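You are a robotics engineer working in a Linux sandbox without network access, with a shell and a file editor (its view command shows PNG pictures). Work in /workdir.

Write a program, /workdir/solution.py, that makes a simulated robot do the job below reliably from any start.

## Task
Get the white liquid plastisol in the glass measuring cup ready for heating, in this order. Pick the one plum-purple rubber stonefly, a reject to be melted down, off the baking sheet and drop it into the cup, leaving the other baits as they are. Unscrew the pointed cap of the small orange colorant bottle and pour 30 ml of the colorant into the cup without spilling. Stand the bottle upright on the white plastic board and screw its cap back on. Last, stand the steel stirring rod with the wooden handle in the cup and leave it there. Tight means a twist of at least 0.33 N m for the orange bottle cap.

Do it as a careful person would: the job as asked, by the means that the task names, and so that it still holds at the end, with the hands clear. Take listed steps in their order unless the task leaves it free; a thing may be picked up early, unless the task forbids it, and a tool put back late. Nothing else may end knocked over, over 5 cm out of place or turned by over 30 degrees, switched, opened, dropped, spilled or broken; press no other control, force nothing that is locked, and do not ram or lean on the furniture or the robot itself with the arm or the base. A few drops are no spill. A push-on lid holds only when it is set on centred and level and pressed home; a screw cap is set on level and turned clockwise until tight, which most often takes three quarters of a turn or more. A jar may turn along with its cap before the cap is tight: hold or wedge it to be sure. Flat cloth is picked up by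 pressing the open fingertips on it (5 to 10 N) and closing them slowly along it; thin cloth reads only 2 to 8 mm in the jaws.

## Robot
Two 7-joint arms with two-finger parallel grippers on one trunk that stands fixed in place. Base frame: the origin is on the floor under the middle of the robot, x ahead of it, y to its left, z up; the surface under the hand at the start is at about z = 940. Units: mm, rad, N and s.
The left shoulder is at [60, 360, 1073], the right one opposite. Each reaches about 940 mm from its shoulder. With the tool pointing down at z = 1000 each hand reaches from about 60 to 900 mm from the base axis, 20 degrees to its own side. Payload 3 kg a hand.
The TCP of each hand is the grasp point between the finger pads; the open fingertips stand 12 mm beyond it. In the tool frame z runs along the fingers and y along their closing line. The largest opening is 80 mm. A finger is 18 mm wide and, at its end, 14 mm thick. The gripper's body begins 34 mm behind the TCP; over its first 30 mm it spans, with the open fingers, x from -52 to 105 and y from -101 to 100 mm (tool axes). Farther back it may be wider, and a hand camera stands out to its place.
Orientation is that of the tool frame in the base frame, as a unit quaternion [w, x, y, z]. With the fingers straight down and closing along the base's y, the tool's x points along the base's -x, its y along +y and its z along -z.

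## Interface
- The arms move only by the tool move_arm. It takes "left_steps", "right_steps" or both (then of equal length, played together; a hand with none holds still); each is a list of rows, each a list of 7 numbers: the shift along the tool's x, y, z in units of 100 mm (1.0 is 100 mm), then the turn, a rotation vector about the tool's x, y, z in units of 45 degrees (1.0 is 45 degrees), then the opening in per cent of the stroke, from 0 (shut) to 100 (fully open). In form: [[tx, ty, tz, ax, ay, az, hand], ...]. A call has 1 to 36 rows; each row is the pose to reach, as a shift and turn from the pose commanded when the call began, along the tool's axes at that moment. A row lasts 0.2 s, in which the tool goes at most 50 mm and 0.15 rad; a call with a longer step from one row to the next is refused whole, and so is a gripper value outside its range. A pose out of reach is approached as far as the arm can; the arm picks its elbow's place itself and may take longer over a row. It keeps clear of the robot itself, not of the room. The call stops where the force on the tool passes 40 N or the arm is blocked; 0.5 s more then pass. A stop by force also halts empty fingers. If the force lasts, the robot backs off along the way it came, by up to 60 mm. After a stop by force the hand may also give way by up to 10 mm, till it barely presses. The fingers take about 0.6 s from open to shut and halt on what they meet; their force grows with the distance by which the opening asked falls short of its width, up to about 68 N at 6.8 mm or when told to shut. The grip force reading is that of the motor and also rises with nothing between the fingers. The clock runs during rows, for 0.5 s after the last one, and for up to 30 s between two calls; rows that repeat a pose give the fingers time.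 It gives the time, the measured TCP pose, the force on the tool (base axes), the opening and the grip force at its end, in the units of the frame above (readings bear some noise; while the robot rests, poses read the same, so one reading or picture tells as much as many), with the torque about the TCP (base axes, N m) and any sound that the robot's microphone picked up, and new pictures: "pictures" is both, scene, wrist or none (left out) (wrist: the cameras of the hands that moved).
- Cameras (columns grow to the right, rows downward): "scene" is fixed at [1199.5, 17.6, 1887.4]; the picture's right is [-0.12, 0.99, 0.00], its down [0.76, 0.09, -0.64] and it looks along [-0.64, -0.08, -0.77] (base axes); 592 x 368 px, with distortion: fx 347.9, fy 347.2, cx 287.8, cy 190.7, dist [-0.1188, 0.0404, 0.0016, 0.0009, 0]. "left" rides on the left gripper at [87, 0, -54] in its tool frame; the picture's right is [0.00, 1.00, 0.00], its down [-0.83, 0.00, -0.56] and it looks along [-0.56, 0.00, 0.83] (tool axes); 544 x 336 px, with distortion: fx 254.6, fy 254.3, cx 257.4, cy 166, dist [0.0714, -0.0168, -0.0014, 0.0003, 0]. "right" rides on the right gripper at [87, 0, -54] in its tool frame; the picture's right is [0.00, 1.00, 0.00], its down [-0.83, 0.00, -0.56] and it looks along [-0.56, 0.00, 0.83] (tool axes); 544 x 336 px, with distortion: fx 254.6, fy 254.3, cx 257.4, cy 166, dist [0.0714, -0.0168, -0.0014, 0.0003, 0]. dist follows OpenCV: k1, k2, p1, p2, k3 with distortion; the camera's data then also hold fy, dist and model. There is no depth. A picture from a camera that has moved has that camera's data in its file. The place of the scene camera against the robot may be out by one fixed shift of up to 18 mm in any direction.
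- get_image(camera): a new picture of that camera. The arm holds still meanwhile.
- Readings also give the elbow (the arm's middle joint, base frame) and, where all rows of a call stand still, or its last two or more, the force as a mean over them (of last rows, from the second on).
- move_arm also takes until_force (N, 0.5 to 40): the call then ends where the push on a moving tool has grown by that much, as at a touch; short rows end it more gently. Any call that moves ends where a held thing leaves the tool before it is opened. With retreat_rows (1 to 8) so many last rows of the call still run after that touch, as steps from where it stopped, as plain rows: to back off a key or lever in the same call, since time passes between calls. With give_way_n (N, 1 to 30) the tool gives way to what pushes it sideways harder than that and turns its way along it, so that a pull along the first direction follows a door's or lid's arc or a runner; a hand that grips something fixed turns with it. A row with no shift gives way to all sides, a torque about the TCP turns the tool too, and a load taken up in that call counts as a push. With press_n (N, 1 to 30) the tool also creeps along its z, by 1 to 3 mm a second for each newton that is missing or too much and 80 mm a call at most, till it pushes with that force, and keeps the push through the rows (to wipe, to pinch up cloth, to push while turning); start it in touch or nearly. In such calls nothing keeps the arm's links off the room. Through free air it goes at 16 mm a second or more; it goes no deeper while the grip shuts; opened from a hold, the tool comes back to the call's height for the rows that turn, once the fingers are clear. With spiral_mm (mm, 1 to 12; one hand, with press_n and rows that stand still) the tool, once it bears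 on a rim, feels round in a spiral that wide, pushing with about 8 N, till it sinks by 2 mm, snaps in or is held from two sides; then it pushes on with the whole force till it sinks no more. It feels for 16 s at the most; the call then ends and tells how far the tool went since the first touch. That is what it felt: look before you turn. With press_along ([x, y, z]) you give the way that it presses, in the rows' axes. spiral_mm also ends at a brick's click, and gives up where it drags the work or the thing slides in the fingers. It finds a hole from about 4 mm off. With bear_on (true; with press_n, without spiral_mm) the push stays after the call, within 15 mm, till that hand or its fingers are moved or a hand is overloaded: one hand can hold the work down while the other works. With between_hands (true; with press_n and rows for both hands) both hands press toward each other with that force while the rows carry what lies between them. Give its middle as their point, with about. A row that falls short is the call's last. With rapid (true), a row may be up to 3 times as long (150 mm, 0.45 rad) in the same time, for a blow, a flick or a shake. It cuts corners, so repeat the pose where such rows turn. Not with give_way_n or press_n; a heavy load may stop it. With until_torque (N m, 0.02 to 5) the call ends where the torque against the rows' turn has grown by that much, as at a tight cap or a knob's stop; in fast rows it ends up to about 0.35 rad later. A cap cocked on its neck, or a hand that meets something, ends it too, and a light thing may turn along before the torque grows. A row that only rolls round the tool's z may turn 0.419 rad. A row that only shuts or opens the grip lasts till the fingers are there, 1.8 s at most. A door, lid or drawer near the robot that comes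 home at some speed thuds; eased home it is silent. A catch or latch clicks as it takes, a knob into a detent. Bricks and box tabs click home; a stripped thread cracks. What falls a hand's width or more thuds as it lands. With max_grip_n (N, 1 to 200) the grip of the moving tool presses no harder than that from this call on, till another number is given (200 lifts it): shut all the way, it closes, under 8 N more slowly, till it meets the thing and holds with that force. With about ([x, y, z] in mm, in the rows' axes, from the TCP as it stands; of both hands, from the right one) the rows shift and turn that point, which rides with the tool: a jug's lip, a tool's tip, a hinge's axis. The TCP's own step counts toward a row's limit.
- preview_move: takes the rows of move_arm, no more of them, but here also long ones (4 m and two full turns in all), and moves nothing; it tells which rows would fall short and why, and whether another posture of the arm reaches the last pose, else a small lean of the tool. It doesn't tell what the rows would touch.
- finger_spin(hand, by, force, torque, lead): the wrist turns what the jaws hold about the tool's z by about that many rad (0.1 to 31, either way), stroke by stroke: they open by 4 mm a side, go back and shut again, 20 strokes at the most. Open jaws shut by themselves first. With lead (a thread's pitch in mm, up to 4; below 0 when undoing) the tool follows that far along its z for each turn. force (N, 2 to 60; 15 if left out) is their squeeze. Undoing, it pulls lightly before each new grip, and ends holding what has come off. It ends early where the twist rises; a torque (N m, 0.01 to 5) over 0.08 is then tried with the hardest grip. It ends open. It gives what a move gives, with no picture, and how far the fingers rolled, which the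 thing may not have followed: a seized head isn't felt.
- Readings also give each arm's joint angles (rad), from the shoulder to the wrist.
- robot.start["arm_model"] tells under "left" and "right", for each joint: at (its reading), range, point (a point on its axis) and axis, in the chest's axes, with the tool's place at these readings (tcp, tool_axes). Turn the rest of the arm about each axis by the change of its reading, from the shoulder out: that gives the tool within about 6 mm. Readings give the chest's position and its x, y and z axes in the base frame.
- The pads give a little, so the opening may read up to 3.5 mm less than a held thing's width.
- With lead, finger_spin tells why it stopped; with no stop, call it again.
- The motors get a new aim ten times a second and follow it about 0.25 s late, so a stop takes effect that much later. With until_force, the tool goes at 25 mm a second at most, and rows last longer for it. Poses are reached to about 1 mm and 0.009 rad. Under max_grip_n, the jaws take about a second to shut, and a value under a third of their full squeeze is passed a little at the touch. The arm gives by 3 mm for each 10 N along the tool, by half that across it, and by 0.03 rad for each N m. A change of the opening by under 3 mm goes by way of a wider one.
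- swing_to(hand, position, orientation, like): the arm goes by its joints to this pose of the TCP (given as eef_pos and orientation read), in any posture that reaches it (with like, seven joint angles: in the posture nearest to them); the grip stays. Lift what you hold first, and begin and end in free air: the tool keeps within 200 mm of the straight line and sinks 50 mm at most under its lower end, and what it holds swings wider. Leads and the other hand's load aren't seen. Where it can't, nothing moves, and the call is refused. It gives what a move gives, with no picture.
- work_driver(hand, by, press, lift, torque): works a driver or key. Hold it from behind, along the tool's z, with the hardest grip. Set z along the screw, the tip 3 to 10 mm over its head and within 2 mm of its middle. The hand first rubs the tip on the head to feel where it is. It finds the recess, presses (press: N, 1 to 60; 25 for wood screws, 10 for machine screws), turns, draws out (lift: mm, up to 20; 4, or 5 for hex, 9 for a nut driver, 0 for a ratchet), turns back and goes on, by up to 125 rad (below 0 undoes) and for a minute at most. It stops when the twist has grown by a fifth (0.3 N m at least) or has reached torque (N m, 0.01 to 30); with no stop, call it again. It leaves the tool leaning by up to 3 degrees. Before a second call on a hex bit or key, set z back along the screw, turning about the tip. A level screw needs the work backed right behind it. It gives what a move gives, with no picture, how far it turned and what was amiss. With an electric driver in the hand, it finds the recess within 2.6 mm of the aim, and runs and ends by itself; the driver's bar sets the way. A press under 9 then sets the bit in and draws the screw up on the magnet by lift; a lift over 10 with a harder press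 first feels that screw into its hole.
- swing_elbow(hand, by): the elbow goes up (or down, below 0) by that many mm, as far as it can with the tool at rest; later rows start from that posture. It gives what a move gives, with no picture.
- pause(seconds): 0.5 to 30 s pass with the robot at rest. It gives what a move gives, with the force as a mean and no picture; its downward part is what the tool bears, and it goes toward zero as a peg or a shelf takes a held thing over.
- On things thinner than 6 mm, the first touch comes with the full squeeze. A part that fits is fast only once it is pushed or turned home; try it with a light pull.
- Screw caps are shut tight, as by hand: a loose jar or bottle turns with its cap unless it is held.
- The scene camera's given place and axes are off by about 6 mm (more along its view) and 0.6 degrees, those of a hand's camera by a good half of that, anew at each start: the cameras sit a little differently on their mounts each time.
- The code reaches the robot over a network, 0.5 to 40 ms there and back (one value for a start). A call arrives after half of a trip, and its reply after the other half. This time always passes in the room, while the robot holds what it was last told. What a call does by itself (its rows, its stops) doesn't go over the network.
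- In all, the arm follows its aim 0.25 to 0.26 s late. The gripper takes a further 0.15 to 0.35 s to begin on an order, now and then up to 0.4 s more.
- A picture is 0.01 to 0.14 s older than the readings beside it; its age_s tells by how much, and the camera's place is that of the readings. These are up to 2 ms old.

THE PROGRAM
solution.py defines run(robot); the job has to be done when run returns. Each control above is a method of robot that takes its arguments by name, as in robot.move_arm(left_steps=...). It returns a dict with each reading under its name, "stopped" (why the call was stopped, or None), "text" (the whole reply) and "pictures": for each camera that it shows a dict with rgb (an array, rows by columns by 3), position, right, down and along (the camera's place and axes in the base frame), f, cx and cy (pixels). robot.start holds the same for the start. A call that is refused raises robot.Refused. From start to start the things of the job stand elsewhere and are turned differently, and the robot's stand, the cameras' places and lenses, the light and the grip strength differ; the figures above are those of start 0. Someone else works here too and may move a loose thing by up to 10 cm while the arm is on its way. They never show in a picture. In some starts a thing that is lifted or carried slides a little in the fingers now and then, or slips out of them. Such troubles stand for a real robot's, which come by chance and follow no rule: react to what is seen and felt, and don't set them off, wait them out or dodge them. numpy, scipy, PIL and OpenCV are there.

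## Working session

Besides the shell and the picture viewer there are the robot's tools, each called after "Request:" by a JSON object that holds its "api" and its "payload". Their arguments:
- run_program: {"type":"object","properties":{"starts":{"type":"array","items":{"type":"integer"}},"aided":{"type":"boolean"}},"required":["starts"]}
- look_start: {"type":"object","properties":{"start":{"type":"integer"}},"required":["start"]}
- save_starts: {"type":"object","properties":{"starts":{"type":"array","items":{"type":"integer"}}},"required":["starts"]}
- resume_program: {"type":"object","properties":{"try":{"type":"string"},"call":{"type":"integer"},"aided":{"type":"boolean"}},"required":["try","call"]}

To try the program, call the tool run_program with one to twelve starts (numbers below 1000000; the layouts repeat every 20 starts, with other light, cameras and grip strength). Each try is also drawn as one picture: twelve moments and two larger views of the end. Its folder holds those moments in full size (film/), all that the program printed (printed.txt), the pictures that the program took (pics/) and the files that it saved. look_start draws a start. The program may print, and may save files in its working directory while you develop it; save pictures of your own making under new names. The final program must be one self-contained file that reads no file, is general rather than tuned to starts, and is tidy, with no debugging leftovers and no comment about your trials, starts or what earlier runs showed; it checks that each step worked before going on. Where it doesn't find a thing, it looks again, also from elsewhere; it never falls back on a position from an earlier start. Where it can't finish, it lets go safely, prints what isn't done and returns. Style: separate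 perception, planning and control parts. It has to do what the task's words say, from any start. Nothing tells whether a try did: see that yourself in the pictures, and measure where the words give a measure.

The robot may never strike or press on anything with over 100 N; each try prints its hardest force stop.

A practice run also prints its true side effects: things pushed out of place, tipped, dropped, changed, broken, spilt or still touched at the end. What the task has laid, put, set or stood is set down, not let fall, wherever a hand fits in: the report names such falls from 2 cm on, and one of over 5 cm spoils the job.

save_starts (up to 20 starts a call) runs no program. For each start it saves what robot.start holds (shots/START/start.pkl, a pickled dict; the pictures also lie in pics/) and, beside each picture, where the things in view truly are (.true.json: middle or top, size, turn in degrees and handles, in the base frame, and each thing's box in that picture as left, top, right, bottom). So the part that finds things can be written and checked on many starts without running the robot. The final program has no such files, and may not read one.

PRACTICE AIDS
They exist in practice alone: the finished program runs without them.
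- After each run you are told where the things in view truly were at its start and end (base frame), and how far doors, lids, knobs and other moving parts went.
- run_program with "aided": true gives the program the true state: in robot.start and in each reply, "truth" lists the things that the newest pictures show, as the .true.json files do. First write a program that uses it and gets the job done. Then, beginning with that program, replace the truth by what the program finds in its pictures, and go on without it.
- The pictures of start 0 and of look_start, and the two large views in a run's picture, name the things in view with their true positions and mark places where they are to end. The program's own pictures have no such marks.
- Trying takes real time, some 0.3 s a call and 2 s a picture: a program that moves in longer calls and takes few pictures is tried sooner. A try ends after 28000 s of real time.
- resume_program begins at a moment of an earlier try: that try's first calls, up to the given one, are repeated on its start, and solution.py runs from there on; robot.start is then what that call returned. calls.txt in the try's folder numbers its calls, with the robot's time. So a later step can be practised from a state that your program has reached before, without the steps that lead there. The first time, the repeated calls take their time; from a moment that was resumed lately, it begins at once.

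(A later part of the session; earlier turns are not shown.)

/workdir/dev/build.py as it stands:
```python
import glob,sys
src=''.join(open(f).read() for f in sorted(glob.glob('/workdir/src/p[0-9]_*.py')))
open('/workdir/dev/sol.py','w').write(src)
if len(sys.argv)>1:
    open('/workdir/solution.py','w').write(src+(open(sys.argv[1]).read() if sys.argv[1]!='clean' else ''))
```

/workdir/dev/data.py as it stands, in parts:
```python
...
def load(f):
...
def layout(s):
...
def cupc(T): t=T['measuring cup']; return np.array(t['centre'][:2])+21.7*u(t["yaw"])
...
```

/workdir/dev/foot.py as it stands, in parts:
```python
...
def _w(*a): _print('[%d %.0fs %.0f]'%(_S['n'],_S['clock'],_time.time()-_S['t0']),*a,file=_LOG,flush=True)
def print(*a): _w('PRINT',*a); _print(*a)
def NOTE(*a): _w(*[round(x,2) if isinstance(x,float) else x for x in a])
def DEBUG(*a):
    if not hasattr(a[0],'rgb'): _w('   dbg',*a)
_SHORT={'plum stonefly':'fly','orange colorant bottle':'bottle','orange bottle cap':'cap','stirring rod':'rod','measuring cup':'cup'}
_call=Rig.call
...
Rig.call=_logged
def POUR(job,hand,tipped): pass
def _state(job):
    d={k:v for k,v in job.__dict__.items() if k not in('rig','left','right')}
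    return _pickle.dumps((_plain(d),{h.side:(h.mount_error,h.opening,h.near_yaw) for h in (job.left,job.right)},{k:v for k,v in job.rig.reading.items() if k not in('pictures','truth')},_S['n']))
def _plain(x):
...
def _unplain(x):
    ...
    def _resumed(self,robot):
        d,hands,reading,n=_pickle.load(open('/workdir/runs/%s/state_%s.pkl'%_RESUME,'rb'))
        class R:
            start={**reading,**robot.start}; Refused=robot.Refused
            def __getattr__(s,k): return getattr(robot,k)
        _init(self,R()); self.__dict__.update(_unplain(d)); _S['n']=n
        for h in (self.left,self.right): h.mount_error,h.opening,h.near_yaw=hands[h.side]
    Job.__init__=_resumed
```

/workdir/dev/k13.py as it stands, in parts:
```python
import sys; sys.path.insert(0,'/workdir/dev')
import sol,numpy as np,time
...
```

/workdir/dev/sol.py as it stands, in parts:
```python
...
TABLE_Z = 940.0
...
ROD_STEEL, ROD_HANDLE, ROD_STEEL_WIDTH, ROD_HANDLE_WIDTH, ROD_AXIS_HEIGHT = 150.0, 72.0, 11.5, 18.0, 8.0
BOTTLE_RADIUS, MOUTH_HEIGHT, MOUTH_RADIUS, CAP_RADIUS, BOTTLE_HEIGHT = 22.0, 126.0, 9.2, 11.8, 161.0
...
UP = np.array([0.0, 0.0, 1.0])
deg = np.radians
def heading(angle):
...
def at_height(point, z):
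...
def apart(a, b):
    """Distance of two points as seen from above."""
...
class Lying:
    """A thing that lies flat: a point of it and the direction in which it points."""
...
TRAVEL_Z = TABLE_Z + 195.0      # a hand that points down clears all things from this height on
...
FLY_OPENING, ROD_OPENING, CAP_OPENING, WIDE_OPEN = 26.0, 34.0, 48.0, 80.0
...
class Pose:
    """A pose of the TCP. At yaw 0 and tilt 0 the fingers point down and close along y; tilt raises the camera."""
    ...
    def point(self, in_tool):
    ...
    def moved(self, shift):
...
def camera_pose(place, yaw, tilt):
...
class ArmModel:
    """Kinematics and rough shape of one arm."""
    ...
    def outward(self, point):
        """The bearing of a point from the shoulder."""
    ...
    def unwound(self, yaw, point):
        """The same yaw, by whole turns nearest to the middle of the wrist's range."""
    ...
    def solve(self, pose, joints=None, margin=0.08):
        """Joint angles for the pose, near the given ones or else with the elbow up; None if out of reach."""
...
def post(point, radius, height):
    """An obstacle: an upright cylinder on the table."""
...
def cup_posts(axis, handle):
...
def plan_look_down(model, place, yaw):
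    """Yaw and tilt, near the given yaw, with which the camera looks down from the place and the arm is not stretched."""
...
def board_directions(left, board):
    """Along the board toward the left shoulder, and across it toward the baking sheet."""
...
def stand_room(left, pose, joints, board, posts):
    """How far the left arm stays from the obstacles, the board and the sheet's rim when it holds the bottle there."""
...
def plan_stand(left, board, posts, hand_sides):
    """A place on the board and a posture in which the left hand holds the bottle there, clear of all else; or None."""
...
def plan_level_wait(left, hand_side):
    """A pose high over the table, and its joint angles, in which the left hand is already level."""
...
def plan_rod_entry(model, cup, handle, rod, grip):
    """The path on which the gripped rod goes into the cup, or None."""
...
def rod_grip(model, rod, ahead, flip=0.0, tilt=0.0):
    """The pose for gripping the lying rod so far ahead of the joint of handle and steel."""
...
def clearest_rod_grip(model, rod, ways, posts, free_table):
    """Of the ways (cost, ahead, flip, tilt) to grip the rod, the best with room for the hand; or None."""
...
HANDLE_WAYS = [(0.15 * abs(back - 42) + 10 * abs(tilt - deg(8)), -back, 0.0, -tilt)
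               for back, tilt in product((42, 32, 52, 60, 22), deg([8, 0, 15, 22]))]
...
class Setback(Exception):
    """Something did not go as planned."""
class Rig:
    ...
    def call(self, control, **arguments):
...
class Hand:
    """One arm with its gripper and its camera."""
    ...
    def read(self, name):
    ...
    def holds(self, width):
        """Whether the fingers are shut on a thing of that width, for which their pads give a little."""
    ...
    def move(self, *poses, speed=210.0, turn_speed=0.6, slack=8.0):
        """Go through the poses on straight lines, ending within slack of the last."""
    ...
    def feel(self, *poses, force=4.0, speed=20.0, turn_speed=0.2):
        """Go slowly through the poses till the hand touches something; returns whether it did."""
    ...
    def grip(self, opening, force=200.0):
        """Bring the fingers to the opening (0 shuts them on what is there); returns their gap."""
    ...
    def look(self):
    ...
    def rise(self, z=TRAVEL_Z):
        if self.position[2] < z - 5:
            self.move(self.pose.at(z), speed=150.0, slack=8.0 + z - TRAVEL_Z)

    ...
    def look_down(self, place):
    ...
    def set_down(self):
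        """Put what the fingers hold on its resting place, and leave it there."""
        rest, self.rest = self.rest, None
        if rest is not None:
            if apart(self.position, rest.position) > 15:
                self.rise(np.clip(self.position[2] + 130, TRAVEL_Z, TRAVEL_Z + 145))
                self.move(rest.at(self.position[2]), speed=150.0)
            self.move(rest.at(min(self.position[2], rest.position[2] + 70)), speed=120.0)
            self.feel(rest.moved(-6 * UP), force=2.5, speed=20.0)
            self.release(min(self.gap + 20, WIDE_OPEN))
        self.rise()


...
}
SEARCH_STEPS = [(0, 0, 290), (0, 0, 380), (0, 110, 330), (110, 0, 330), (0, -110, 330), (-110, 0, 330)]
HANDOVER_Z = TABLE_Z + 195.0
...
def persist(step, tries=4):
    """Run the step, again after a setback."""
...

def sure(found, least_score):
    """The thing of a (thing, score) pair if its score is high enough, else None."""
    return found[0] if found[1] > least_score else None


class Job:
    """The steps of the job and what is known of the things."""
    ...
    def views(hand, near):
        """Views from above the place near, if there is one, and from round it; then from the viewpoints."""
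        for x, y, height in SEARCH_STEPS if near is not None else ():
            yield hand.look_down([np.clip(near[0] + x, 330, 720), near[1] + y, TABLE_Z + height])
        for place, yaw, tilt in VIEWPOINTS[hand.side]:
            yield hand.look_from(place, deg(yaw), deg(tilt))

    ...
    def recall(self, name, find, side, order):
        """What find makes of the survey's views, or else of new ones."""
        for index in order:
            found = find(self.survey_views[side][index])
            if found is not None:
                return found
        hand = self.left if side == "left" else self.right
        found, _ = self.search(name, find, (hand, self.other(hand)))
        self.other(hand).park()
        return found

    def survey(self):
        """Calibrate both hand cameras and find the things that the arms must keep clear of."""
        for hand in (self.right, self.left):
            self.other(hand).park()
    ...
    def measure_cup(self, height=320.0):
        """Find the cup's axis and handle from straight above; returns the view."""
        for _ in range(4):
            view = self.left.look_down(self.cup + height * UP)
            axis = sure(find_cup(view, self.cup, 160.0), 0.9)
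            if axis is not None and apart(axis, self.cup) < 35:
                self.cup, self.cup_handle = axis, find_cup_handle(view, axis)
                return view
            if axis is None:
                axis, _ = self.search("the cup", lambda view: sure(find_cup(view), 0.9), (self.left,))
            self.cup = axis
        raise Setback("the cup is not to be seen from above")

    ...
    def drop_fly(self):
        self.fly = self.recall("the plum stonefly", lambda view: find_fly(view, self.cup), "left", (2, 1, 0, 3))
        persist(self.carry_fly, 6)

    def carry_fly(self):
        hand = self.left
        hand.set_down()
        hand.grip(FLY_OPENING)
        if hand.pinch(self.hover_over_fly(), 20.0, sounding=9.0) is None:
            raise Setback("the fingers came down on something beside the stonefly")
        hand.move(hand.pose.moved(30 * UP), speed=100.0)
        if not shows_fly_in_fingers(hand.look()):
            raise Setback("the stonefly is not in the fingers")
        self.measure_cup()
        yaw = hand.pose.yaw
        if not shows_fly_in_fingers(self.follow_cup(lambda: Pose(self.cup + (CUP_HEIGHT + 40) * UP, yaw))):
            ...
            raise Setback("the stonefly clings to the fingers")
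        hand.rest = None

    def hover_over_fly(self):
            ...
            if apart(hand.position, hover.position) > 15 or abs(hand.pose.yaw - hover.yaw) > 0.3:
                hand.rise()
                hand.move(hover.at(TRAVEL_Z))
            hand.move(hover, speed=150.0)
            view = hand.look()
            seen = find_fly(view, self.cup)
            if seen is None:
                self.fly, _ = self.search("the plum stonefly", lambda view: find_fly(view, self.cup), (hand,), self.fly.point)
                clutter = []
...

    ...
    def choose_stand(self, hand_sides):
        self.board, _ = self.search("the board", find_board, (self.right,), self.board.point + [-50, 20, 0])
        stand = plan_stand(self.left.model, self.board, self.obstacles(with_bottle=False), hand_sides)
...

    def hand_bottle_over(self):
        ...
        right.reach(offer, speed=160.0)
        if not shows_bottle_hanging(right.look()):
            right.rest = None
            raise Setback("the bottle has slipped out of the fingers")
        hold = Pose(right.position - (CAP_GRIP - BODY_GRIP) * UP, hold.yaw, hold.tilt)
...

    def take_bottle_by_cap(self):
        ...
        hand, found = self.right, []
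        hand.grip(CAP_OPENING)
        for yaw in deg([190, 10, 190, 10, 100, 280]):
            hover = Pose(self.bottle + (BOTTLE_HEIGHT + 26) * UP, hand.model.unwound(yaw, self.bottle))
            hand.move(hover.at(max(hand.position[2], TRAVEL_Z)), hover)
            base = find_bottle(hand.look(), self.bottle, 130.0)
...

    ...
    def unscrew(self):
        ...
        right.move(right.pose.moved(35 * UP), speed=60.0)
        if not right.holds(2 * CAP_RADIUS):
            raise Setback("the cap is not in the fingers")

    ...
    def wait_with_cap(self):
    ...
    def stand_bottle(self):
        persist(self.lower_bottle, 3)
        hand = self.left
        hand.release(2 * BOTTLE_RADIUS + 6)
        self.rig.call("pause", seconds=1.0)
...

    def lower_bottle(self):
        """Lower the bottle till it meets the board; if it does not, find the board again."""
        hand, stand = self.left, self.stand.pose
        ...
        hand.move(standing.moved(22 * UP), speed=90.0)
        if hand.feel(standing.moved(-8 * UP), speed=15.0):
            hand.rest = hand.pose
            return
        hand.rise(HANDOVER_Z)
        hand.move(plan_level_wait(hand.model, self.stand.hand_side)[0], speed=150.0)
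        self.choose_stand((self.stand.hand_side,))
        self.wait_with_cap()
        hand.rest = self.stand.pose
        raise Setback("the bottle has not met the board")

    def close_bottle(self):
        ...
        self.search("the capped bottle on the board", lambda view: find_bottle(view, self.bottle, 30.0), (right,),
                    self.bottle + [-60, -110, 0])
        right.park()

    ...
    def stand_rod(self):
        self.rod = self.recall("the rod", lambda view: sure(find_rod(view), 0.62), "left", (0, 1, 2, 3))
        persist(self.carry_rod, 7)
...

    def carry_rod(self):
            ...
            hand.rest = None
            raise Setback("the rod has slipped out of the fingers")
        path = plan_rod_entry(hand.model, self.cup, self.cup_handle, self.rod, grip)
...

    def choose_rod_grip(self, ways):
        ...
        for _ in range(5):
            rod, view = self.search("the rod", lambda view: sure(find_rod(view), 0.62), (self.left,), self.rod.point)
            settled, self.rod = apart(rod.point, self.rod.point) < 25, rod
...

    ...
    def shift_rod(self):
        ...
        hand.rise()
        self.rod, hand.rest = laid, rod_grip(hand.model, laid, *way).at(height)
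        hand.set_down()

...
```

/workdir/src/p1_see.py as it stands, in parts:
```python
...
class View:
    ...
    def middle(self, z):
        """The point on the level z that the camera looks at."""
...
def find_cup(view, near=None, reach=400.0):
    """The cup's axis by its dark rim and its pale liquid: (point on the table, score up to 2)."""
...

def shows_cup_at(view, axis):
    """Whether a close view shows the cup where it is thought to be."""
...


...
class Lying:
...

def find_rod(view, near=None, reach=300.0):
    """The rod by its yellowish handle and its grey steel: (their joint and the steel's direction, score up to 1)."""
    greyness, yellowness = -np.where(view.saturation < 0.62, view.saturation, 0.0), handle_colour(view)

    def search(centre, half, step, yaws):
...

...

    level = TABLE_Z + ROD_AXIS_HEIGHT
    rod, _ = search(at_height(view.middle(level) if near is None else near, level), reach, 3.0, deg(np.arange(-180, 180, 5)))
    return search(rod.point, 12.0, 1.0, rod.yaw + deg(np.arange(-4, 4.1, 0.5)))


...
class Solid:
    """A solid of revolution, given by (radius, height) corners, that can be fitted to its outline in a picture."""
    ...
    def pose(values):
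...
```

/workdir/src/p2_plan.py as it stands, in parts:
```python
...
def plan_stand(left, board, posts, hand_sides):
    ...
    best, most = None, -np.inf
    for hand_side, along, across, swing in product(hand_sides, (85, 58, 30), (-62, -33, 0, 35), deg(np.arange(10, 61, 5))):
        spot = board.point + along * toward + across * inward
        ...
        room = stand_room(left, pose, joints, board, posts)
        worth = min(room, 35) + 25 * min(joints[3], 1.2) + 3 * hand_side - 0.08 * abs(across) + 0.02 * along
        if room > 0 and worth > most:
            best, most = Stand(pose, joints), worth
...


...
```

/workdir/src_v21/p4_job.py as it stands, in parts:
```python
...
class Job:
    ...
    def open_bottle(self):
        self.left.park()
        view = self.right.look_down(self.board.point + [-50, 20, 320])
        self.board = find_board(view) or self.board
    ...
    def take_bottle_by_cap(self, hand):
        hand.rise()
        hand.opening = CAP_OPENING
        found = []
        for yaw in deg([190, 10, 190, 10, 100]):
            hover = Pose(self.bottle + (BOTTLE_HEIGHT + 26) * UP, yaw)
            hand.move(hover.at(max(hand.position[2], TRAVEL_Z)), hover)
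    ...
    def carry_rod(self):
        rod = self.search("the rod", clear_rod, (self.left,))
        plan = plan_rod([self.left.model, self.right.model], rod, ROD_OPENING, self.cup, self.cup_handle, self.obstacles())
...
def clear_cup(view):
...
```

```bash
cd /workdir && cat > dev/ed.py <<'E'
def edit(p,pairs):
    p='/workdir/src/'+p; s=open(p).read()
    for a,b in pairs:
        assert s.count(a)==1,(p,a,s.count(a)); s=s.replace(a,b)
    open(p,'w').write(s)
E
python3 - <<'E'
import sys; sys.path.insert(0,'/workdir/dev')
from ed import edit
edit('p3_hand.py',[
("slack=8.0 + z - TRAVEL_Z)","slack=8.0 + max(z - TRAVEL_Z, 0))"),
('''        if rest is not None:
            if apart(self.position, rest.position) > 15:
''','''        if rest is not None and self.gap > 1.5:
            if apart(self.position, rest.position) > 15 or abs(self.pose.yaw - rest.yaw) > 0.1:
''')])
edit('p4_job.py',[
("SEARCH_STEPS = [(0, 0, 290), (0, 0, 380), (0, 110, 330), (110, 0, 330), (0, -110, 330), (-110, 0, 330)]",
 "SEARCH_STEPS = [(0, 0, 0), (0, 0, 80), (0, 110, 40), (110, 0, 40), (0, -110, 40), (-110, 0, 40)]\nLOOK_Z = TABLE_Z + 288.0"),
('''        """Views from above the place near, if there is one, and from round it; then from the viewpoints."""
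        for x, y, height in SEARCH_STEPS if near is not None else ():
            yield hand.look_down([np.clip(near[0] + x, 330, 720), near[1] + y, TABLE_Z + height])
''','''        """Views down from the place near, if there is one, and from round it; then from the viewpoints."""
        for step in SEARCH_STEPS if near is not None else ():
            place = np.clip(near + step, [330, -450, LOOK_Z], [720, 450, LOOK_Z + 140])
            if hand.model.solve(camera_pose(place, *plan_look_down(hand.model, place, hand.pose.yaw))) is not None:
                yield hand.look_down(place)
'''),
('''lambda view: find_fly(view, self.cup), (hand,), self.fly.point)''','''self.find_fly, (hand,), at_height(self.fly.point, LOOK_Z))'''),
('''        self.fly = self.recall("the plum stonefly", lambda view: find_fly(view, self.cup), "left", (2, 1, 0, 3))
        persist(self.carry_fly, 6)
''','''        self.fly = self.recall("the plum stonefly", self.find_fly, "left", (2, 1, 0, 3))
        persist(self.carry_fly, 6)

    def find_fly(self, view):
        return find_fly(view, self.cup)
'''),
("            seen = find_fly(view, self.cup)\n","            seen = self.find_fly(view)\n"),
("self.board.point + [-50, 20, 0])","self.board.point + [-50, 20, 320])"),
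('''        if not shows_bottle_hanging(right.look()):
            right.rest = None
''','''        if not right.holds(2 * CAP_RADIUS):
'''),
('''        hand.grip(CAP_OPENING)
        for yaw in deg([190, 10, 190, 10, 100, 280]):
            hover = Pose(self.bottle + (BOTTLE_HEIGHT + 26) * UP, hand.model.unwound(yaw, self.bottle))
''','''        hand.opening = CAP_OPENING
        for yaw in deg([190, 10, 190, 10, 100]):
            hover = Pose(self.bottle + (BOTTLE_HEIGHT + 26) * UP, yaw)
'''),
('''        persist(self.lower_bottle, 3)
        hand = self.left
''','''        hand = self.left
        if self.lower_bottle() < self.board.point[2] - 7:
            hand.rise(HANDOVER_Z)
            hand.move(plan_level_wait(hand.model, self.stand.hand_side)[0], speed=150.0)
            self.choose_stand((self.stand.hand_side,))
            self.wait_with_cap()
            self.lower_bottle()
'''),
('''        """Lower the bottle till it meets the board; if it does not, find the board again."""''',
 '''        """Lower the bottle upright over its place till it meets something; returns the height of its base."""'''),
('''        if hand.feel(standing.moved(-8 * UP), speed=15.0):
            hand.rest = hand.pose
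            return
        hand.rise(HANDOVER_Z)
        hand.move(plan_level_wait(hand.model, self.stand.hand_side)[0], speed=150.0)
        self.choose_stand((self.stand.hand_side,))
        self.wait_with_cap()
        hand.rest = self.stand.pose
        raise Setback("the bottle has not met the board")
''','''        if not hand.feel(standing.moved(-18 * UP), speed=15.0):
            raise Setback("the bottle has not met the board")
        hand.rest = hand.pose
        return hand.pose.point(base)[2]
'''),
("self.bottle + [-60, -110, 0])","self.bottle + [-30, -60, 360])"),
('''        self.rod = self.recall("the rod", lambda view: sure(find_rod(view), 0.62), "left", (0, 1, 2, 3))''','''        self.rod = self.recall("the rod", clear_rod, "left", (0, 1, 2, 3))'''),
('''lambda view: sure(find_rod(view), 0.62), (self.left,), self.rod.point)''','''clear_rod, (self.left,), at_height(self.rod.point, LOOK_Z))'''),
('''            hand.rest = None
            raise Setback("the rod has slipped''','''            raise Setback("the rod has slipped'''),
('''        hand.rise()
        self.rod, hand.rest = laid''','''        self.rod, hand.rest = laid'''),
('''def sure(found, least_score):
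    """The thing of a (thing, score) pair if its score is high enough, else None."""
    return found[0] if found[1] > least_score else None


''',''),
("axis = sure(find_cup(view, self.cup, 160.0), 0.9)","axis = clear_cup(view, self.cup, 160.0)"),
("lambda view: sure(find_cup(view), 0.9), (self.left,))","clear_cup, (self.left,))"),
])
edit('p1_see.py',[
('''def shows_cup_at(''','''def clear_cup(view, *where):
    """The cup's axis if the view shows it clearly, else None."""
    axis, quality = find_cup(view, *where)
    return axis if quality > 0.9 else None


def shows_cup_at('''),
('''def find_rod(view, near=None, reach=300.0):
    """The rod by its yellowish handle and its grey steel: (their joint and the steel's direction, score up to 1)."""''',
'''def find_rod(view):
    """The rod by its yellowish handle and its grey steel: their joint and the steel's direction, or None."""'''),
('''    level = TABLE_Z + ROD_AXIS_HEIGHT
    rod, _ = search(at_height(view.middle(level) if near is None else near, level), reach, 3.0, deg(np.arange(-180, 180, 5)))
    return search(rod.point, 12.0, 1.0, rod.yaw + deg(np.arange(-4, 4.1, 0.5)))
''','''    rod, _ = search(view.middle(TABLE_Z + ROD_AXIS_HEIGHT), 300.0, 3.0, deg(np.arange(-180, 180, 5)))
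    rod, quality = search(rod.point, 12.0, 1.0, rod.yaw + deg(np.arange(-4, 4.1, 0.5)))
    return rod if quality > 0.62 else None
''')])
s=open('/workdir/src/p4_job.py').read().replace('clear_rod','find_rod'); open('/workdir/src/p4_job.py','w').write(s)
E
python3 - <<'E'
s=open('/workdir/dev/foot.py').read()
s=s.replace('''def DEBUG(*a):
    if not hasattr(a[0],'rgb'): _w('   dbg',*a)
''','''def _short(x):
    if isinstance(x,(tuple,list)): return [_short(y) for y in x][:5]
    if isinstance(x,np.ndarray) and x.size>7: return 'med %.2f'%np.median(x)
    if isinstance(x,float): return round(float(x),2)
    return x
def _spy(name):
    f=globals()[name]
    def g(*a,**k):
        r=f(*a,**k); _w(' ',name,_short(r)); return r
    globals()[name]=g
for _n in 'find_mount_error find_cup find_cup_handle find_level added_volume find_tub find_board find_fly shows_fly_in_fingers find_rod standing_rod_score find_bottle find_in_fingers find_standing_bottle plan_stand plan_gauge clearest_rod_grip plan_rod_place'.split(): _spy(_n)
_feel,_grip,_spin,_fit=Hand.feel,Hand.grip,Hand.spin,Solid.fit
def _f(self,*p,**k):
    r=_feel(self,*p,**k); _w('  feel',self.side,r,self.position,'to end',self.position-p[-1].position,'F',self.read('contact_force')); return r
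def _g(self,*a):
    r=_grip(self,*a); _w('  grip',self.side,a,r); return r
def _s(self,*a):
    r=_spin(self,*a); _w('  spin',a,r[1],self.position,self.gap); return r
Hand.feel,Hand.grip,Hand.spin=_f,_g,_s
_WEIGH=0
_leave=Job.leave_gauge
def _l(self):
    if _WEIGH:
        ws=[-1000*self.rig.call('pause',seconds=30)['left_mean force'][2] for _ in range(_WEIGH)]; _w('W',np.array(ws),'ml %.1f'%((1087-np.mean(ws))/9.81))
    _leave(self)
Job.leave_gauge=_l
''').replace("def POUR(job,hand,tipped): pass\n","").replace("(h.mount_error,h.opening,h.near_yaw) for h","(h.mount_error,h.opening,h.near_yaw,_plain(h.rest)) for h").replace("for h in (self.left,self.right): h.mount_error,h.opening,h.near_yaw=hands[h.side]","for h in (self.left,self.right): h.mount_error,h.opening,h.near_yaw,r=hands[h.side]; h.rest=_unplain(r)")
s=s.replace("def NOTE(*a): _w(*[round(x,2) if isinstance(x,float) else x for x in a])\n","")
open('/workdir/dev/foot.py','w').write(s)
E
python3 dev/build.py; python3 -m pyflakes dev/sol.py 2>&1 | head; ls dev; cat dev/k13.py; cat dev/r8.py
```

```text
python3.13: No module named pyflakes
__pycache__
build.py
conf.py
data.py
ed.py
foot.py
k1.py
k10.py
k11.py
k12.py
k13.py
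k14.py
k15.py
k16.py
k2.py
k3.py
k4.py
k5.py
k6.py
k7.py
k8.py
k9.py
lg.py
lib0.py
m1.py
m2.py
m3.py
m4.py
m5.py
mont.py
o.png
r1.py
r10.py
r11.py
r2.py
r3.py
r4.py
r5.py
r6.py
r7.py
r8.py
r9.py
roddata.py
sol.py
t1.py
t2.py
t3.py
vis0.py
import sys; sys.path.insert(0,'/workdir/dev')
import sol,numpy as np,time
from sol import *
from data import *
np.set_printoptions(precision=2,suppress=True)
for s in range(20):
    st=pickle.load(open(f'/workdir/shots/{s}/start.pkl','rb')); T=layout(s)
    L,R=ArmModel(st,'left'),ArmModel(st,'right')
    cup=np.r_[cupc(T),940]; h=np.radians(T['measuring cup']['yaw'])+np.pi
    tub=([v for k,v in T.items() if 'tub' in k]+[dict(centre=[700,160])])[0]['centre']
    posts=cup_posts(cup,h)+[post(tub,57,65)]
    out=[]
    for hs in (1,-1):
        yaw=L.outward(cup)+hs*deg(100); B=[]; j=plan_level_wait(L,hs)[1]
        for p in (20,45,60,75,100):
            pose=pour_pose(cup,yaw,deg(p),np.array([-57.,0,0]),np.array([1.,0,0])); j=L.solve(pose,j)
            if j is None: break
            if p>50: B+=[hand_balls(pose,42),L.link_balls(j)]
        if j is None: out.append('unreach'); continue
        B=np.vstack(B); g=plan_gauge(R,cup,h,posts,B)
        out.append(None if g is None else (round(np.degrees(wrap(g.yaw-np.pi))),round(apart(g.point(CAMERA_IN_TOOL),cup)),round(ball_gap(hand_balls(g,24),B)),round(clearance(hand_balls(g,24),posts)),R.solve(g)))
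    print(s,cup[:2].round(),round(np.degrees(wrap(h))),out)
from data import *
np.set_printoptions(precision=2,suppress=True,linewidth=200)
R=pickle.load(open('/tmp/rod.pkl','rb'))
A=np.array([r[3:] for r in R]); good=(np.abs(A[:,3])<15)&(np.abs(A[:,4])<8)&(np.abs(A[:,5])<8)
for r,g in zip(R,good):
    if (r[4]>0.85 and r[9]<290 and (not g or r[5]<0.66)) or (not g and r[5]>0.5): print(r[:4],np.array(r[4:]))
print([round(r[5],2) for r in R if r[2]=='stand_rod' and r[4]>0.9])
```

```bash
cd /workdir && cat > dev/names.py <<'E'
import ast,sys,builtins,symtable,re
src=open('/workdir/dev/sol.py').read(); top=symtable.symtable(src,'s','exec')
G={s.get_name() for s in top.get_symbols() if s.is_assigned() or s.is_imported() or s.is_namespace()}
def walk(t):
    for s in t.get_symbols():
        if s.is_referenced() and s.is_global() and s.get_name() not in G and not hasattr(builtins,s.get_name()): print('undefined',s.get_name(),'in',t.get_name())
        if t.get_type()=='function' and s.is_local() and not s.is_referenced() and s.get_name() not in('_','self') and not any(s.get_name() in [x.get_name() for x in c.get_symbols()] for c in t.get_children()): print('unused local',s.get_name(),'in',t.get_name())
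    for c in t.get_children(): walk(c)
walk(top)
T=ast.parse(src)
defs={n.name for n in ast.walk(T) if isinstance(n,(ast.FunctionDef,ast.ClassDef))}|G
for d in defs:
    if len(re.findall(r'\b%s\b'%d,src))<2 and not d.startswith('__'): print('unused',d)
attrs={n.attr for n in ast.walk(T) if isinstance(n,ast.Attribute) and isinstance(n.ctx,ast.Store)}|defs|{n.target.id for n in ast.walk(T) if isinstance(n,ast.AnnAssign)}
for n in ast.walk(T):
    if isinstance(n,ast.Attribute) and isinstance(n.value,ast.Name) and n.value.id in('self','hand','left','right','view','job','pose','grip','hold','model') and n.attr not in attrs: print('attr?',n.value.id,n.attr,n.lineno)
print('lines',src.count('\n'),'longest',max(map(len,src.split('\n'))))
E
python3 dev/names.py; cat > dev/m6.py <<'E'
import sys; sys.path.insert(0,'/workdir/dev')
import sol,numpy as np,time
from sol import *
from data import *
np.set_printoptions(precision=2,suppress=True)
for s in range(20):
    st=pickle.load(open(f'/workdir/shots/{s}/start.pkl','rb')); T=layout(s)
    L=ArmModel(st,'left')
    cup=np.r_[cupc(T),940]; h=np.radians(T['measuring cup']['yaw'])+np.pi
    tub=([v for k,v in T.items() if 'tub' in k]+[dict(centre=[700,160])])[0]['centre']
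    posts=cup_posts(cup,h)+[post(tub,57,65)]
    b=[v for k,v in T.items() if 'board' in k][0]
    if s==0: print(b,T['stirring rod'])
    board=Lying(np.r_[b['centre'][:2],951.],deg(b['yaw']+(90 if b['size'][1]>b['size'][0] else 0)))
    S=plan_stand(L,board,posts,(1,-1)); tw,iw=board_directions(L,board)
    o=None if S is None else (int(S.hand_side),round((S.pose.position-board.point)@tw),round((S.pose.position-board.point)@iw),round(stand_room(L,S.pose,S.joints,board,posts)),round(S.joints[3],2))
    r=T['stirring rod']; out=[]
    for flip in (0,180):
        y=deg(r['yaw']+flip); rod=Lying(np.r_[r['centre'][:2],948.]-39*heading(y),y)
        way=clearest_rod_grip(L,rod,HANDLE_WAYS,posts,lambda p:np.ones(2)*20)
        out.append(way and (way[0],round(np.degrees(way[2]))))
    ok=[]
    for w in HANDLE_WAYS[:4]+HANDLE_WAYS[12:]:
        g=rod_grip(L,rod,*w[1:]); p=plan_rod_entry(L,cup,h,rod,g); ok.append(p and round(np.degrees(p[0].yaw-L.outward(cup))))
    print(s,o,out,ok)
E
OMP_NUM_THREADS=1 python3 dev/m6.py
```

```text
unused local gap in _finger_mask
unused local side in _finger_mask
unused local z in _finger_mask
unused local span in _finger_mask
unused local points_a in find_mount_error
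unused local points_b in find_mount_error
unused local plan in ring_score
unused local angle in ring_score
unused local lip_radii in find_cup_handle
unused local centre in find_board
unused local cup in find_fly
unused local points in lambda
unused local .0 in genexpr
unused local mirrored in __init__
unused local heights in __init__
unused local r in __init__
unused local centre in score
unused local half in score
unused local step in score
unused local .0 in genexpr
unused local .0 in genexpr
unused local side in link_balls
unused local back in link_balls
unused local gap in hand_balls
unused local axis in cup_posts
unused local handle in cup_posts
unused local gap in fingertips
unused local .0 in genexpr
unused local cup in rod_path
unused local yaw in rod_path
unused local upright in rod_path
unused local .0 in genexpr
unused local .0 in genexpr
unused local shift in lower_rod
unused local .0 in genexpr
attr? self STEP 430
attr? self STEP 431
attr? self MARGIN 430
attr? self MARGIN 431
attr? self MARGIN 431
attr? self STEP 443
attr? self STEP 443
attr? self MARGIN 443
lines 1606 longest 133
{'name': 'white board', 'top': [778.0, -297.0, 950.0], 'size': [260.0, 190.0], 'yaw': -45.0} {'name': 'stirring rod', 'centre': [374.0, 105.0, 948.0], 'size': [222.0, 18.0, 16.0], 'yaw': 45.0, 'tilt': 0, 'foot_top_z': [940.0, 956.0], 'box': [435, -11, 475, 46]}Traceback (most recent call last):
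  File "/workdir/dev/m6.py", line 14, in <module>
    board=Lying(np.r_[b['centre'][:2],951.],deg(b['yaw']+(90 if b['size'][1]>b['size'][0] else 0)))
                      ~^^^^^^^^^^
KeyError: 'centre'
```

```bash
cd /workdir && sed -i '/unused local/d' dev/names.py && sed -i "s/b\['centre'\]/b['top']/" dev/m6.py && OMP_NUM_THREADS=1 python3 dev/m6.py; cat dev/r4.py
```

```text
{'name': 'white board', 'top': [778.0, -297.0, 950.0], 'size': [260.0, 190.0], 'yaw': -45.0} {'name': 'stirring rod', 'centre': [374.0, 105.0, 948.0], 'size': [222.0, 18.0, 16.0], 'yaw': 45.0, 'tilt': 0, 'foot_top_z': [940.0, 956.0], 'box': [435, -11, 475, 46]}
0 (1, 58, 0, 28, np.float64(0.86)) [(-42, -8), (-42, -8)] [60, 60, 60, 60, 60, 60, 60, 60, 60, 60, 60, 60]
1 (1, 30, -33, 36, np.float64(1.12)) [(-42, -8), (-42, -15)] [95, 95, 95, 95, 95, 95, 95, 95, 95, 95, 95, 95]
2 (1, 85, -33, 43, np.float64(1.48)) [(-42, -8), None] [95, 95, 95, 95, 95, 95, 95, 95, 95, 95, 95, 95]
3 (-1, 85, -62, 4, np.float64(1.14)) [(-42, -8), None] [95, 95, 95, 95, 95, 95, 95, 95, 95, 95, 95, 95]
4 (1, 85, -33, 43, np.float64(1.16)) [None, (-42, -8)] [95, 95, 95, 95, 95, 95, 95, 95, 95, 95, 95, 95]
5 (1, 58, -33, 43, np.float64(1.32)) [(-42, -8), (-60, -22)] [95, 95, 95, 95, 95, 95, 95, 95, 95, 95, 95, 95]
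6 (1, 85, -33, 43, np.float64(1.48)) [None, (-42, -8)] [45, 45, 45, 45, 45, 45, 45, 45, 45, 45, 45, 45]
7 (1, 58, -33, 41, np.float64(1.31)) [(-42, -8), (-60, -22)] [95, 95, 95, 95, 95, 95, 95, 95, 95, 95, 95, 95]
8 (1, 30, -33, 30, np.float64(1.12)) [(-42, -8), None] [95, 95, 95, 95, 95, 95, 95, 95, 95, 95, 95, 95]
9 (1, 30, -33, 47, np.float64(1.44)) [(-42, -22), (-42, -8)] [95, 95, 95, 95, 95, 95, 95, 95, 95, 95, 95, 95]
10 (1, 85, -33, 43, np.float64(1.15)) [None, (-42, -8)] [95, 95, 95, 95, 95, 95, 95, 95, 95, 95, 95, 95]
11 (1, 85, -33, 43, np.float64(1.48)) [None, (-42, -8)] [45, 45, 45, 45, 45, 45, 45, 45, 45, 45, 45, 45]
12 (-1, 85, -62, 26, np.float64(1.68)) [(-42, 0), (-42, -15)] [95, 95, 95, 95, 95, 95, 95, 95, 95, 95, 95, 95]
13 (1, 85, -33, 48, np.float64(1.47)) [(-42, -8), (-42, -8)] [60, 60, 60, 60, 60, 60, 60, 60, 60, 60, 60, 60]
14 (1, 58, -33, 36, np.float64(1.59)) [(-42, -22), (-60, -22)] [95, 95, 95, 95, 95, 95, 95, 95, 95, 95, 95, 95]
15 (1, 58, -62, 40, np.float64(1.31)) [(-42, -8), (-42, 0)] [60, 60, 60, 60, 60, 60, 60, 60, 60, 60, 60, 60]
16 (1, 58, -33, 43, np.float64(1.32)) [(-60, -8), (-42, -15)] [60, 60, 60, 60, 60, 60, 60, 60, 60, 60, 60, 60]
17 (1, 30, -33, 43, np.float64(1.12)) [(-42, -8), (-42, -8)] [95, 95, 95, 95, 95, 95, 95, 95, 95, 95, 95, 95]
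18 (1, 58, -62, 22, np.float64(0.92)) [(-42, -8), (-42, -8)] [95, 95, 95, 95, 95, 95, 95, 95, 95, 95, 95, 95]
19 (1, 58, -33, 43, np.float64(1.32)) [None, (-42, -8)] [95, 95, 95, 95, 95, 95, 95, 95, 95, 95, 95, 95]
from data import *
for d in sorted(glob.glob('/workdir/runs/021_*')):
    run=os.path.basename(d); b=layout(int(run[9:]))['white board']; p=[q for q in pics(run) if 'bottle' in q[5]][-1][5]['bottle'][0]
    t=np.array(b.get('top',b.get('centre')))[:2]; print(run,((p[:2]-t)@u(b['yaw'])).round(),((p[:2]-t)@u(b['yaw']+90)).round(),b.get('size'))
```

```bash
cd /workdir && python3 - <<'E'
import sys; sys.path.insert(0,'/workdir/dev')
from ed import edit
edit('p2_plan.py',[("(85, 58, 30), (-62","(105, 85, 58, 30), (-62"),
("- 0.08 * abs(across) + 0.02 * along\n","- 0.08 * abs(across) - 1.5 * max(along - 85, 0)\n")])
E
echo "_WEIGH=4" > dev/conf.py; python3 dev/build.py dev/foot.py && python3 dev/names.py && OMP_NUM_THREADS=1 python3 dev/m6.py | cut -c1-50
```

```text
attr? self STEP 430
attr? self STEP 431
attr? self MARGIN 430
attr? self MARGIN 431
attr? self MARGIN 431
attr? self STEP 443
attr? self STEP 443
attr? self MARGIN 443
lines 1606 longest 133
{'name': 'white board', 'top': [778.0, -297.0, 950
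0 (1, 58, 0, 28, np.float64(0.86)) [(-42, -8), (-4
1 (1, 30, -33, 36, np.float64(1.12)) [(-42, -8), (
2 (1, 85, -33, 43, np.float64(1.48)) [(-42, -8), N
3 (-1, 85, -62, 4, np.float64(1.14)) [(-42, -8), N
4 (1, 85, -33, 43, np.float64(1.16)) [None, (-42, 
5 (1, 58, -33, 43, np.float64(1.32)) [(-42, -8), (
6 (1, 85, -33, 43, np.float64(1.48)) [None, (-42, 
7 (1, 58, -33, 41, np.float64(1.31)) [(-42, -8), (
8 (1, 30, -33, 30, np.float64(1.12)) [(-42, -8), N
9 (1, 30, -33, 47, np.float64(1.44)) [(-42, -22), 
10 (1, 85, -33, 43, np.float64(1.15)) [None, (-42,
11 (1, 85, -33, 43, np.float64(1.48)) [None, (-42,
12 (-1, 85, -62, 26, np.float64(1.68)) [(-42, 0), 
13 (1, 85, -33, 48, np.float64(1.47)) [(-42, -8), 
14 (1, 58, -33, 36, np.float64(1.59)) [(-42, -22),
15 (1, 30, -33, 40, np.float64(1.11)) [(-42, -8), 
16 (1, 58, -33, 43, np.float64(1.32)) [(-60, -8), 
17 (1, 30, -33, 43, np.float64(1.12)) [(-42, -8), 
18 (1, 58, -62, 22, np.float64(0.92)) [(-42, -8), 
19 (1, 58, -33, 43, np.float64(1.32)) [None, (-42,
```

Request:
{"api": "run_program", "payload": {"starts": [120,123,124], "aided": true}}

```text
start 120: the program ran to its end; ended at 479 s after 163 calls; force stops 0; side effects: none; picture: runs/023_start120/film.png
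truly, at the start (base frame, mm): plum stonefly middle [739.0, 183.0, 947.0], turned 37.0 degrees; measuring cup middle [469.0, -47.0, 998.0], turned -126.0 degrees; orange colorant bottle middle [546.0, 64.0, 1003.0], turned 126.0 degrees; white board top [778.0, -297.0, 950.0], turned -45.0 degrees; stirring rod middle [374.0, 105.0, 948.0], turned 45.0 degrees; orange bottle cap middle [546.0, 64.0, 1080.0], turned 126.0 degrees; plastic board middle [778.0, -297.0, 945.0], turned -45.0 degrees
truly, at the end (base frame, mm): measuring cup middle [469.0, -47.0, 998.0], turned -126.0 degrees; orange colorant bottle middle [736.0, -247.0, 1014.0], turned 144.0 degrees; white board top [778.0, -297.0, 950.0], turned -45.0 degrees; stirring rod middle [423.0, -67.0, 1035.0], turned 13.0 degrees; orange bottle cap middle [736.0, -247.0, 1091.0], turned -99.0 degrees; black stonefly middle [675.0, 321.0, 947.0], turned 10.0 degrees; black stonefly middle [695.0, 358.0, 947.0], turned 5.0 degrees; brown stonefly middle [737.0, 324.0, 947.0], turned 125.0 degrees
truly, parts that move: hook drawer slides from 0 (shut) to 300 (open) mm: 0 at the start, 0 to 0 on the way, 0 at the end; tool drawer slides from 0 (shut) to 300 (open) mm: 0 at the start, 0 to 0 on the way, 0 at the end
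The level in the cup cannot be read.
Done.

start 123: the program ran to its end; ended at 626 s after 219 calls; force stops 0; side effects: none; picture: runs/023_start123/film.png
truly, at the start (base frame, mm): plum stonefly middle [739.0, 183.0, 947.0], turned 37.0 degrees; measuring cup middle [546.0, 2.0, 998.0], turned 131.0 degrees; orange colorant bottle middle [440.0, -65.0, 1003.0], turned 45.0 degrees; white board top [778.0, -297.0, 950.0], turned -45.0 degrees; stirring rod middle [408.0, 119.0, 948.0], turned -88.0 degrees; orange bottle cap middle [440.0, -65.0, 1080.0], turned 45.0 degrees; tub lid middle [738.0, 55.0, 999.0], turned -45.0 degrees
truly, at the end (base frame, mm): measuring cup middle [551.0, 7.0, 998.0], turned 131.0 degrees; orange colorant bottle middle [677.0, -251.0, 1014.0], turned 124.0 degrees; white board top [778.0, -297.0, 950.0], turned -45.0 degrees; stirring rod middle [522.0, -8.0, 1035.0], turned 62.0 degrees; orange bottle cap middle [677.0, -251.0, 1091.0], turned -134.0 degrees; black stonefly middle [676.0, 321.0, 947.0], turned 10.0 degrees; black stonefly middle [695.0, 357.0, 947.0], turned 5.0 degrees; brown stonefly middle [737.0, 323.0, 947.0], turned 125.0 degrees
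truly, parts that move: hook drawer slides from 0 (shut) to 300 (open) mm: 0 at the start, 0 to 0 on the way, 0 at the end; tool drawer slides from 0 (shut) to 300 (open) mm: 0 at the start, 0 to 0 on the way, 0 at the end
The level in the cup has risen by 23.3 ml.
Pouring the rest.
Trying again: the rod does not go down into the cup.
Done.

start 124: the program ran to its end; ended at 528 s after 192 calls; force stops 0; side effects: none; picture: runs/023_start124/film.png
truly, at the start (base frame, mm): plum stonefly middle [739.0, 183.0, 947.0], turned 37.0 degrees; measuring cup middle [451.0, 84.0, 998.0], turned 44.0 degrees; orange colorant bottle middle [424.0, -59.0, 1003.0], turned -112.0 degrees; white board top [778.0, -297.0, 950.0], turned -45.0 degrees; stirring rod middle [414.0, 210.0, 948.0], turned 48.0 degrees; orange bottle cap middle [424.0, -59.0, 1080.0], turned -112.0 degrees; black stonefly middle [675.0, 321.0, 947.0], turned 10.0 degrees; black stonefly middle [695.0, 358.0, 947.0], turned 5.0 degrees; brown stonefly middle [737.0, 324.0, 947.0], turned 125.0 degrees; brown stonefly middle [761.0, 289.0, 947.0], turned 105.0 degrees; tub lid middle [738.0, 55.0, 999.0], turned -45.0 degrees; plastic board middle [778.0, -297.0, 945.0], turned -45.0 degrees; baking sheet middle [788.0, 160.0, 952.0], turned -43.0 degrees; plastisol puck middle [738.0, 55.0, 967.0], turned -45.0 degrees; bait tub middle [738.0, 55.0, 974.0], turned -45.0 degrees; lime stonefly middle [850.0, 205.0, 948.0]
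truly, at the end (base frame, mm): measuring cup middle [451.0, 84.0, 998.0], turned 44.0 degrees; orange colorant bottle middle [693.0, -253.0, 1014.0], turned -98.0 degrees; white board top [778.0, -297.0, 950.0], turned -45.0 degrees; stirring rod middle [451.0, 68.0, 1035.0], turned 64.0 degrees; orange bottle cap middle [693.0, -253.0, 1091.0], turned 9.0 degrees; black stonefly middle [675.0, 321.0, 947.0], turned 10.0 degrees; black stonefly middle [695.0, 358.0, 947.0], turned 5.0 degrees
truly, parts that move: hook drawer slides from 0 (shut) to 300 (open) mm: 0 at the start, 0 to 0 on the way, 0 at the end; tool drawer slides from 0 (shut) to 300 (open) mm: 0 at the start, 0 to 0 on the way, 0 at the end
The level in the cup cannot be read.
Trying again: the rod is not where it was.
Done.
```

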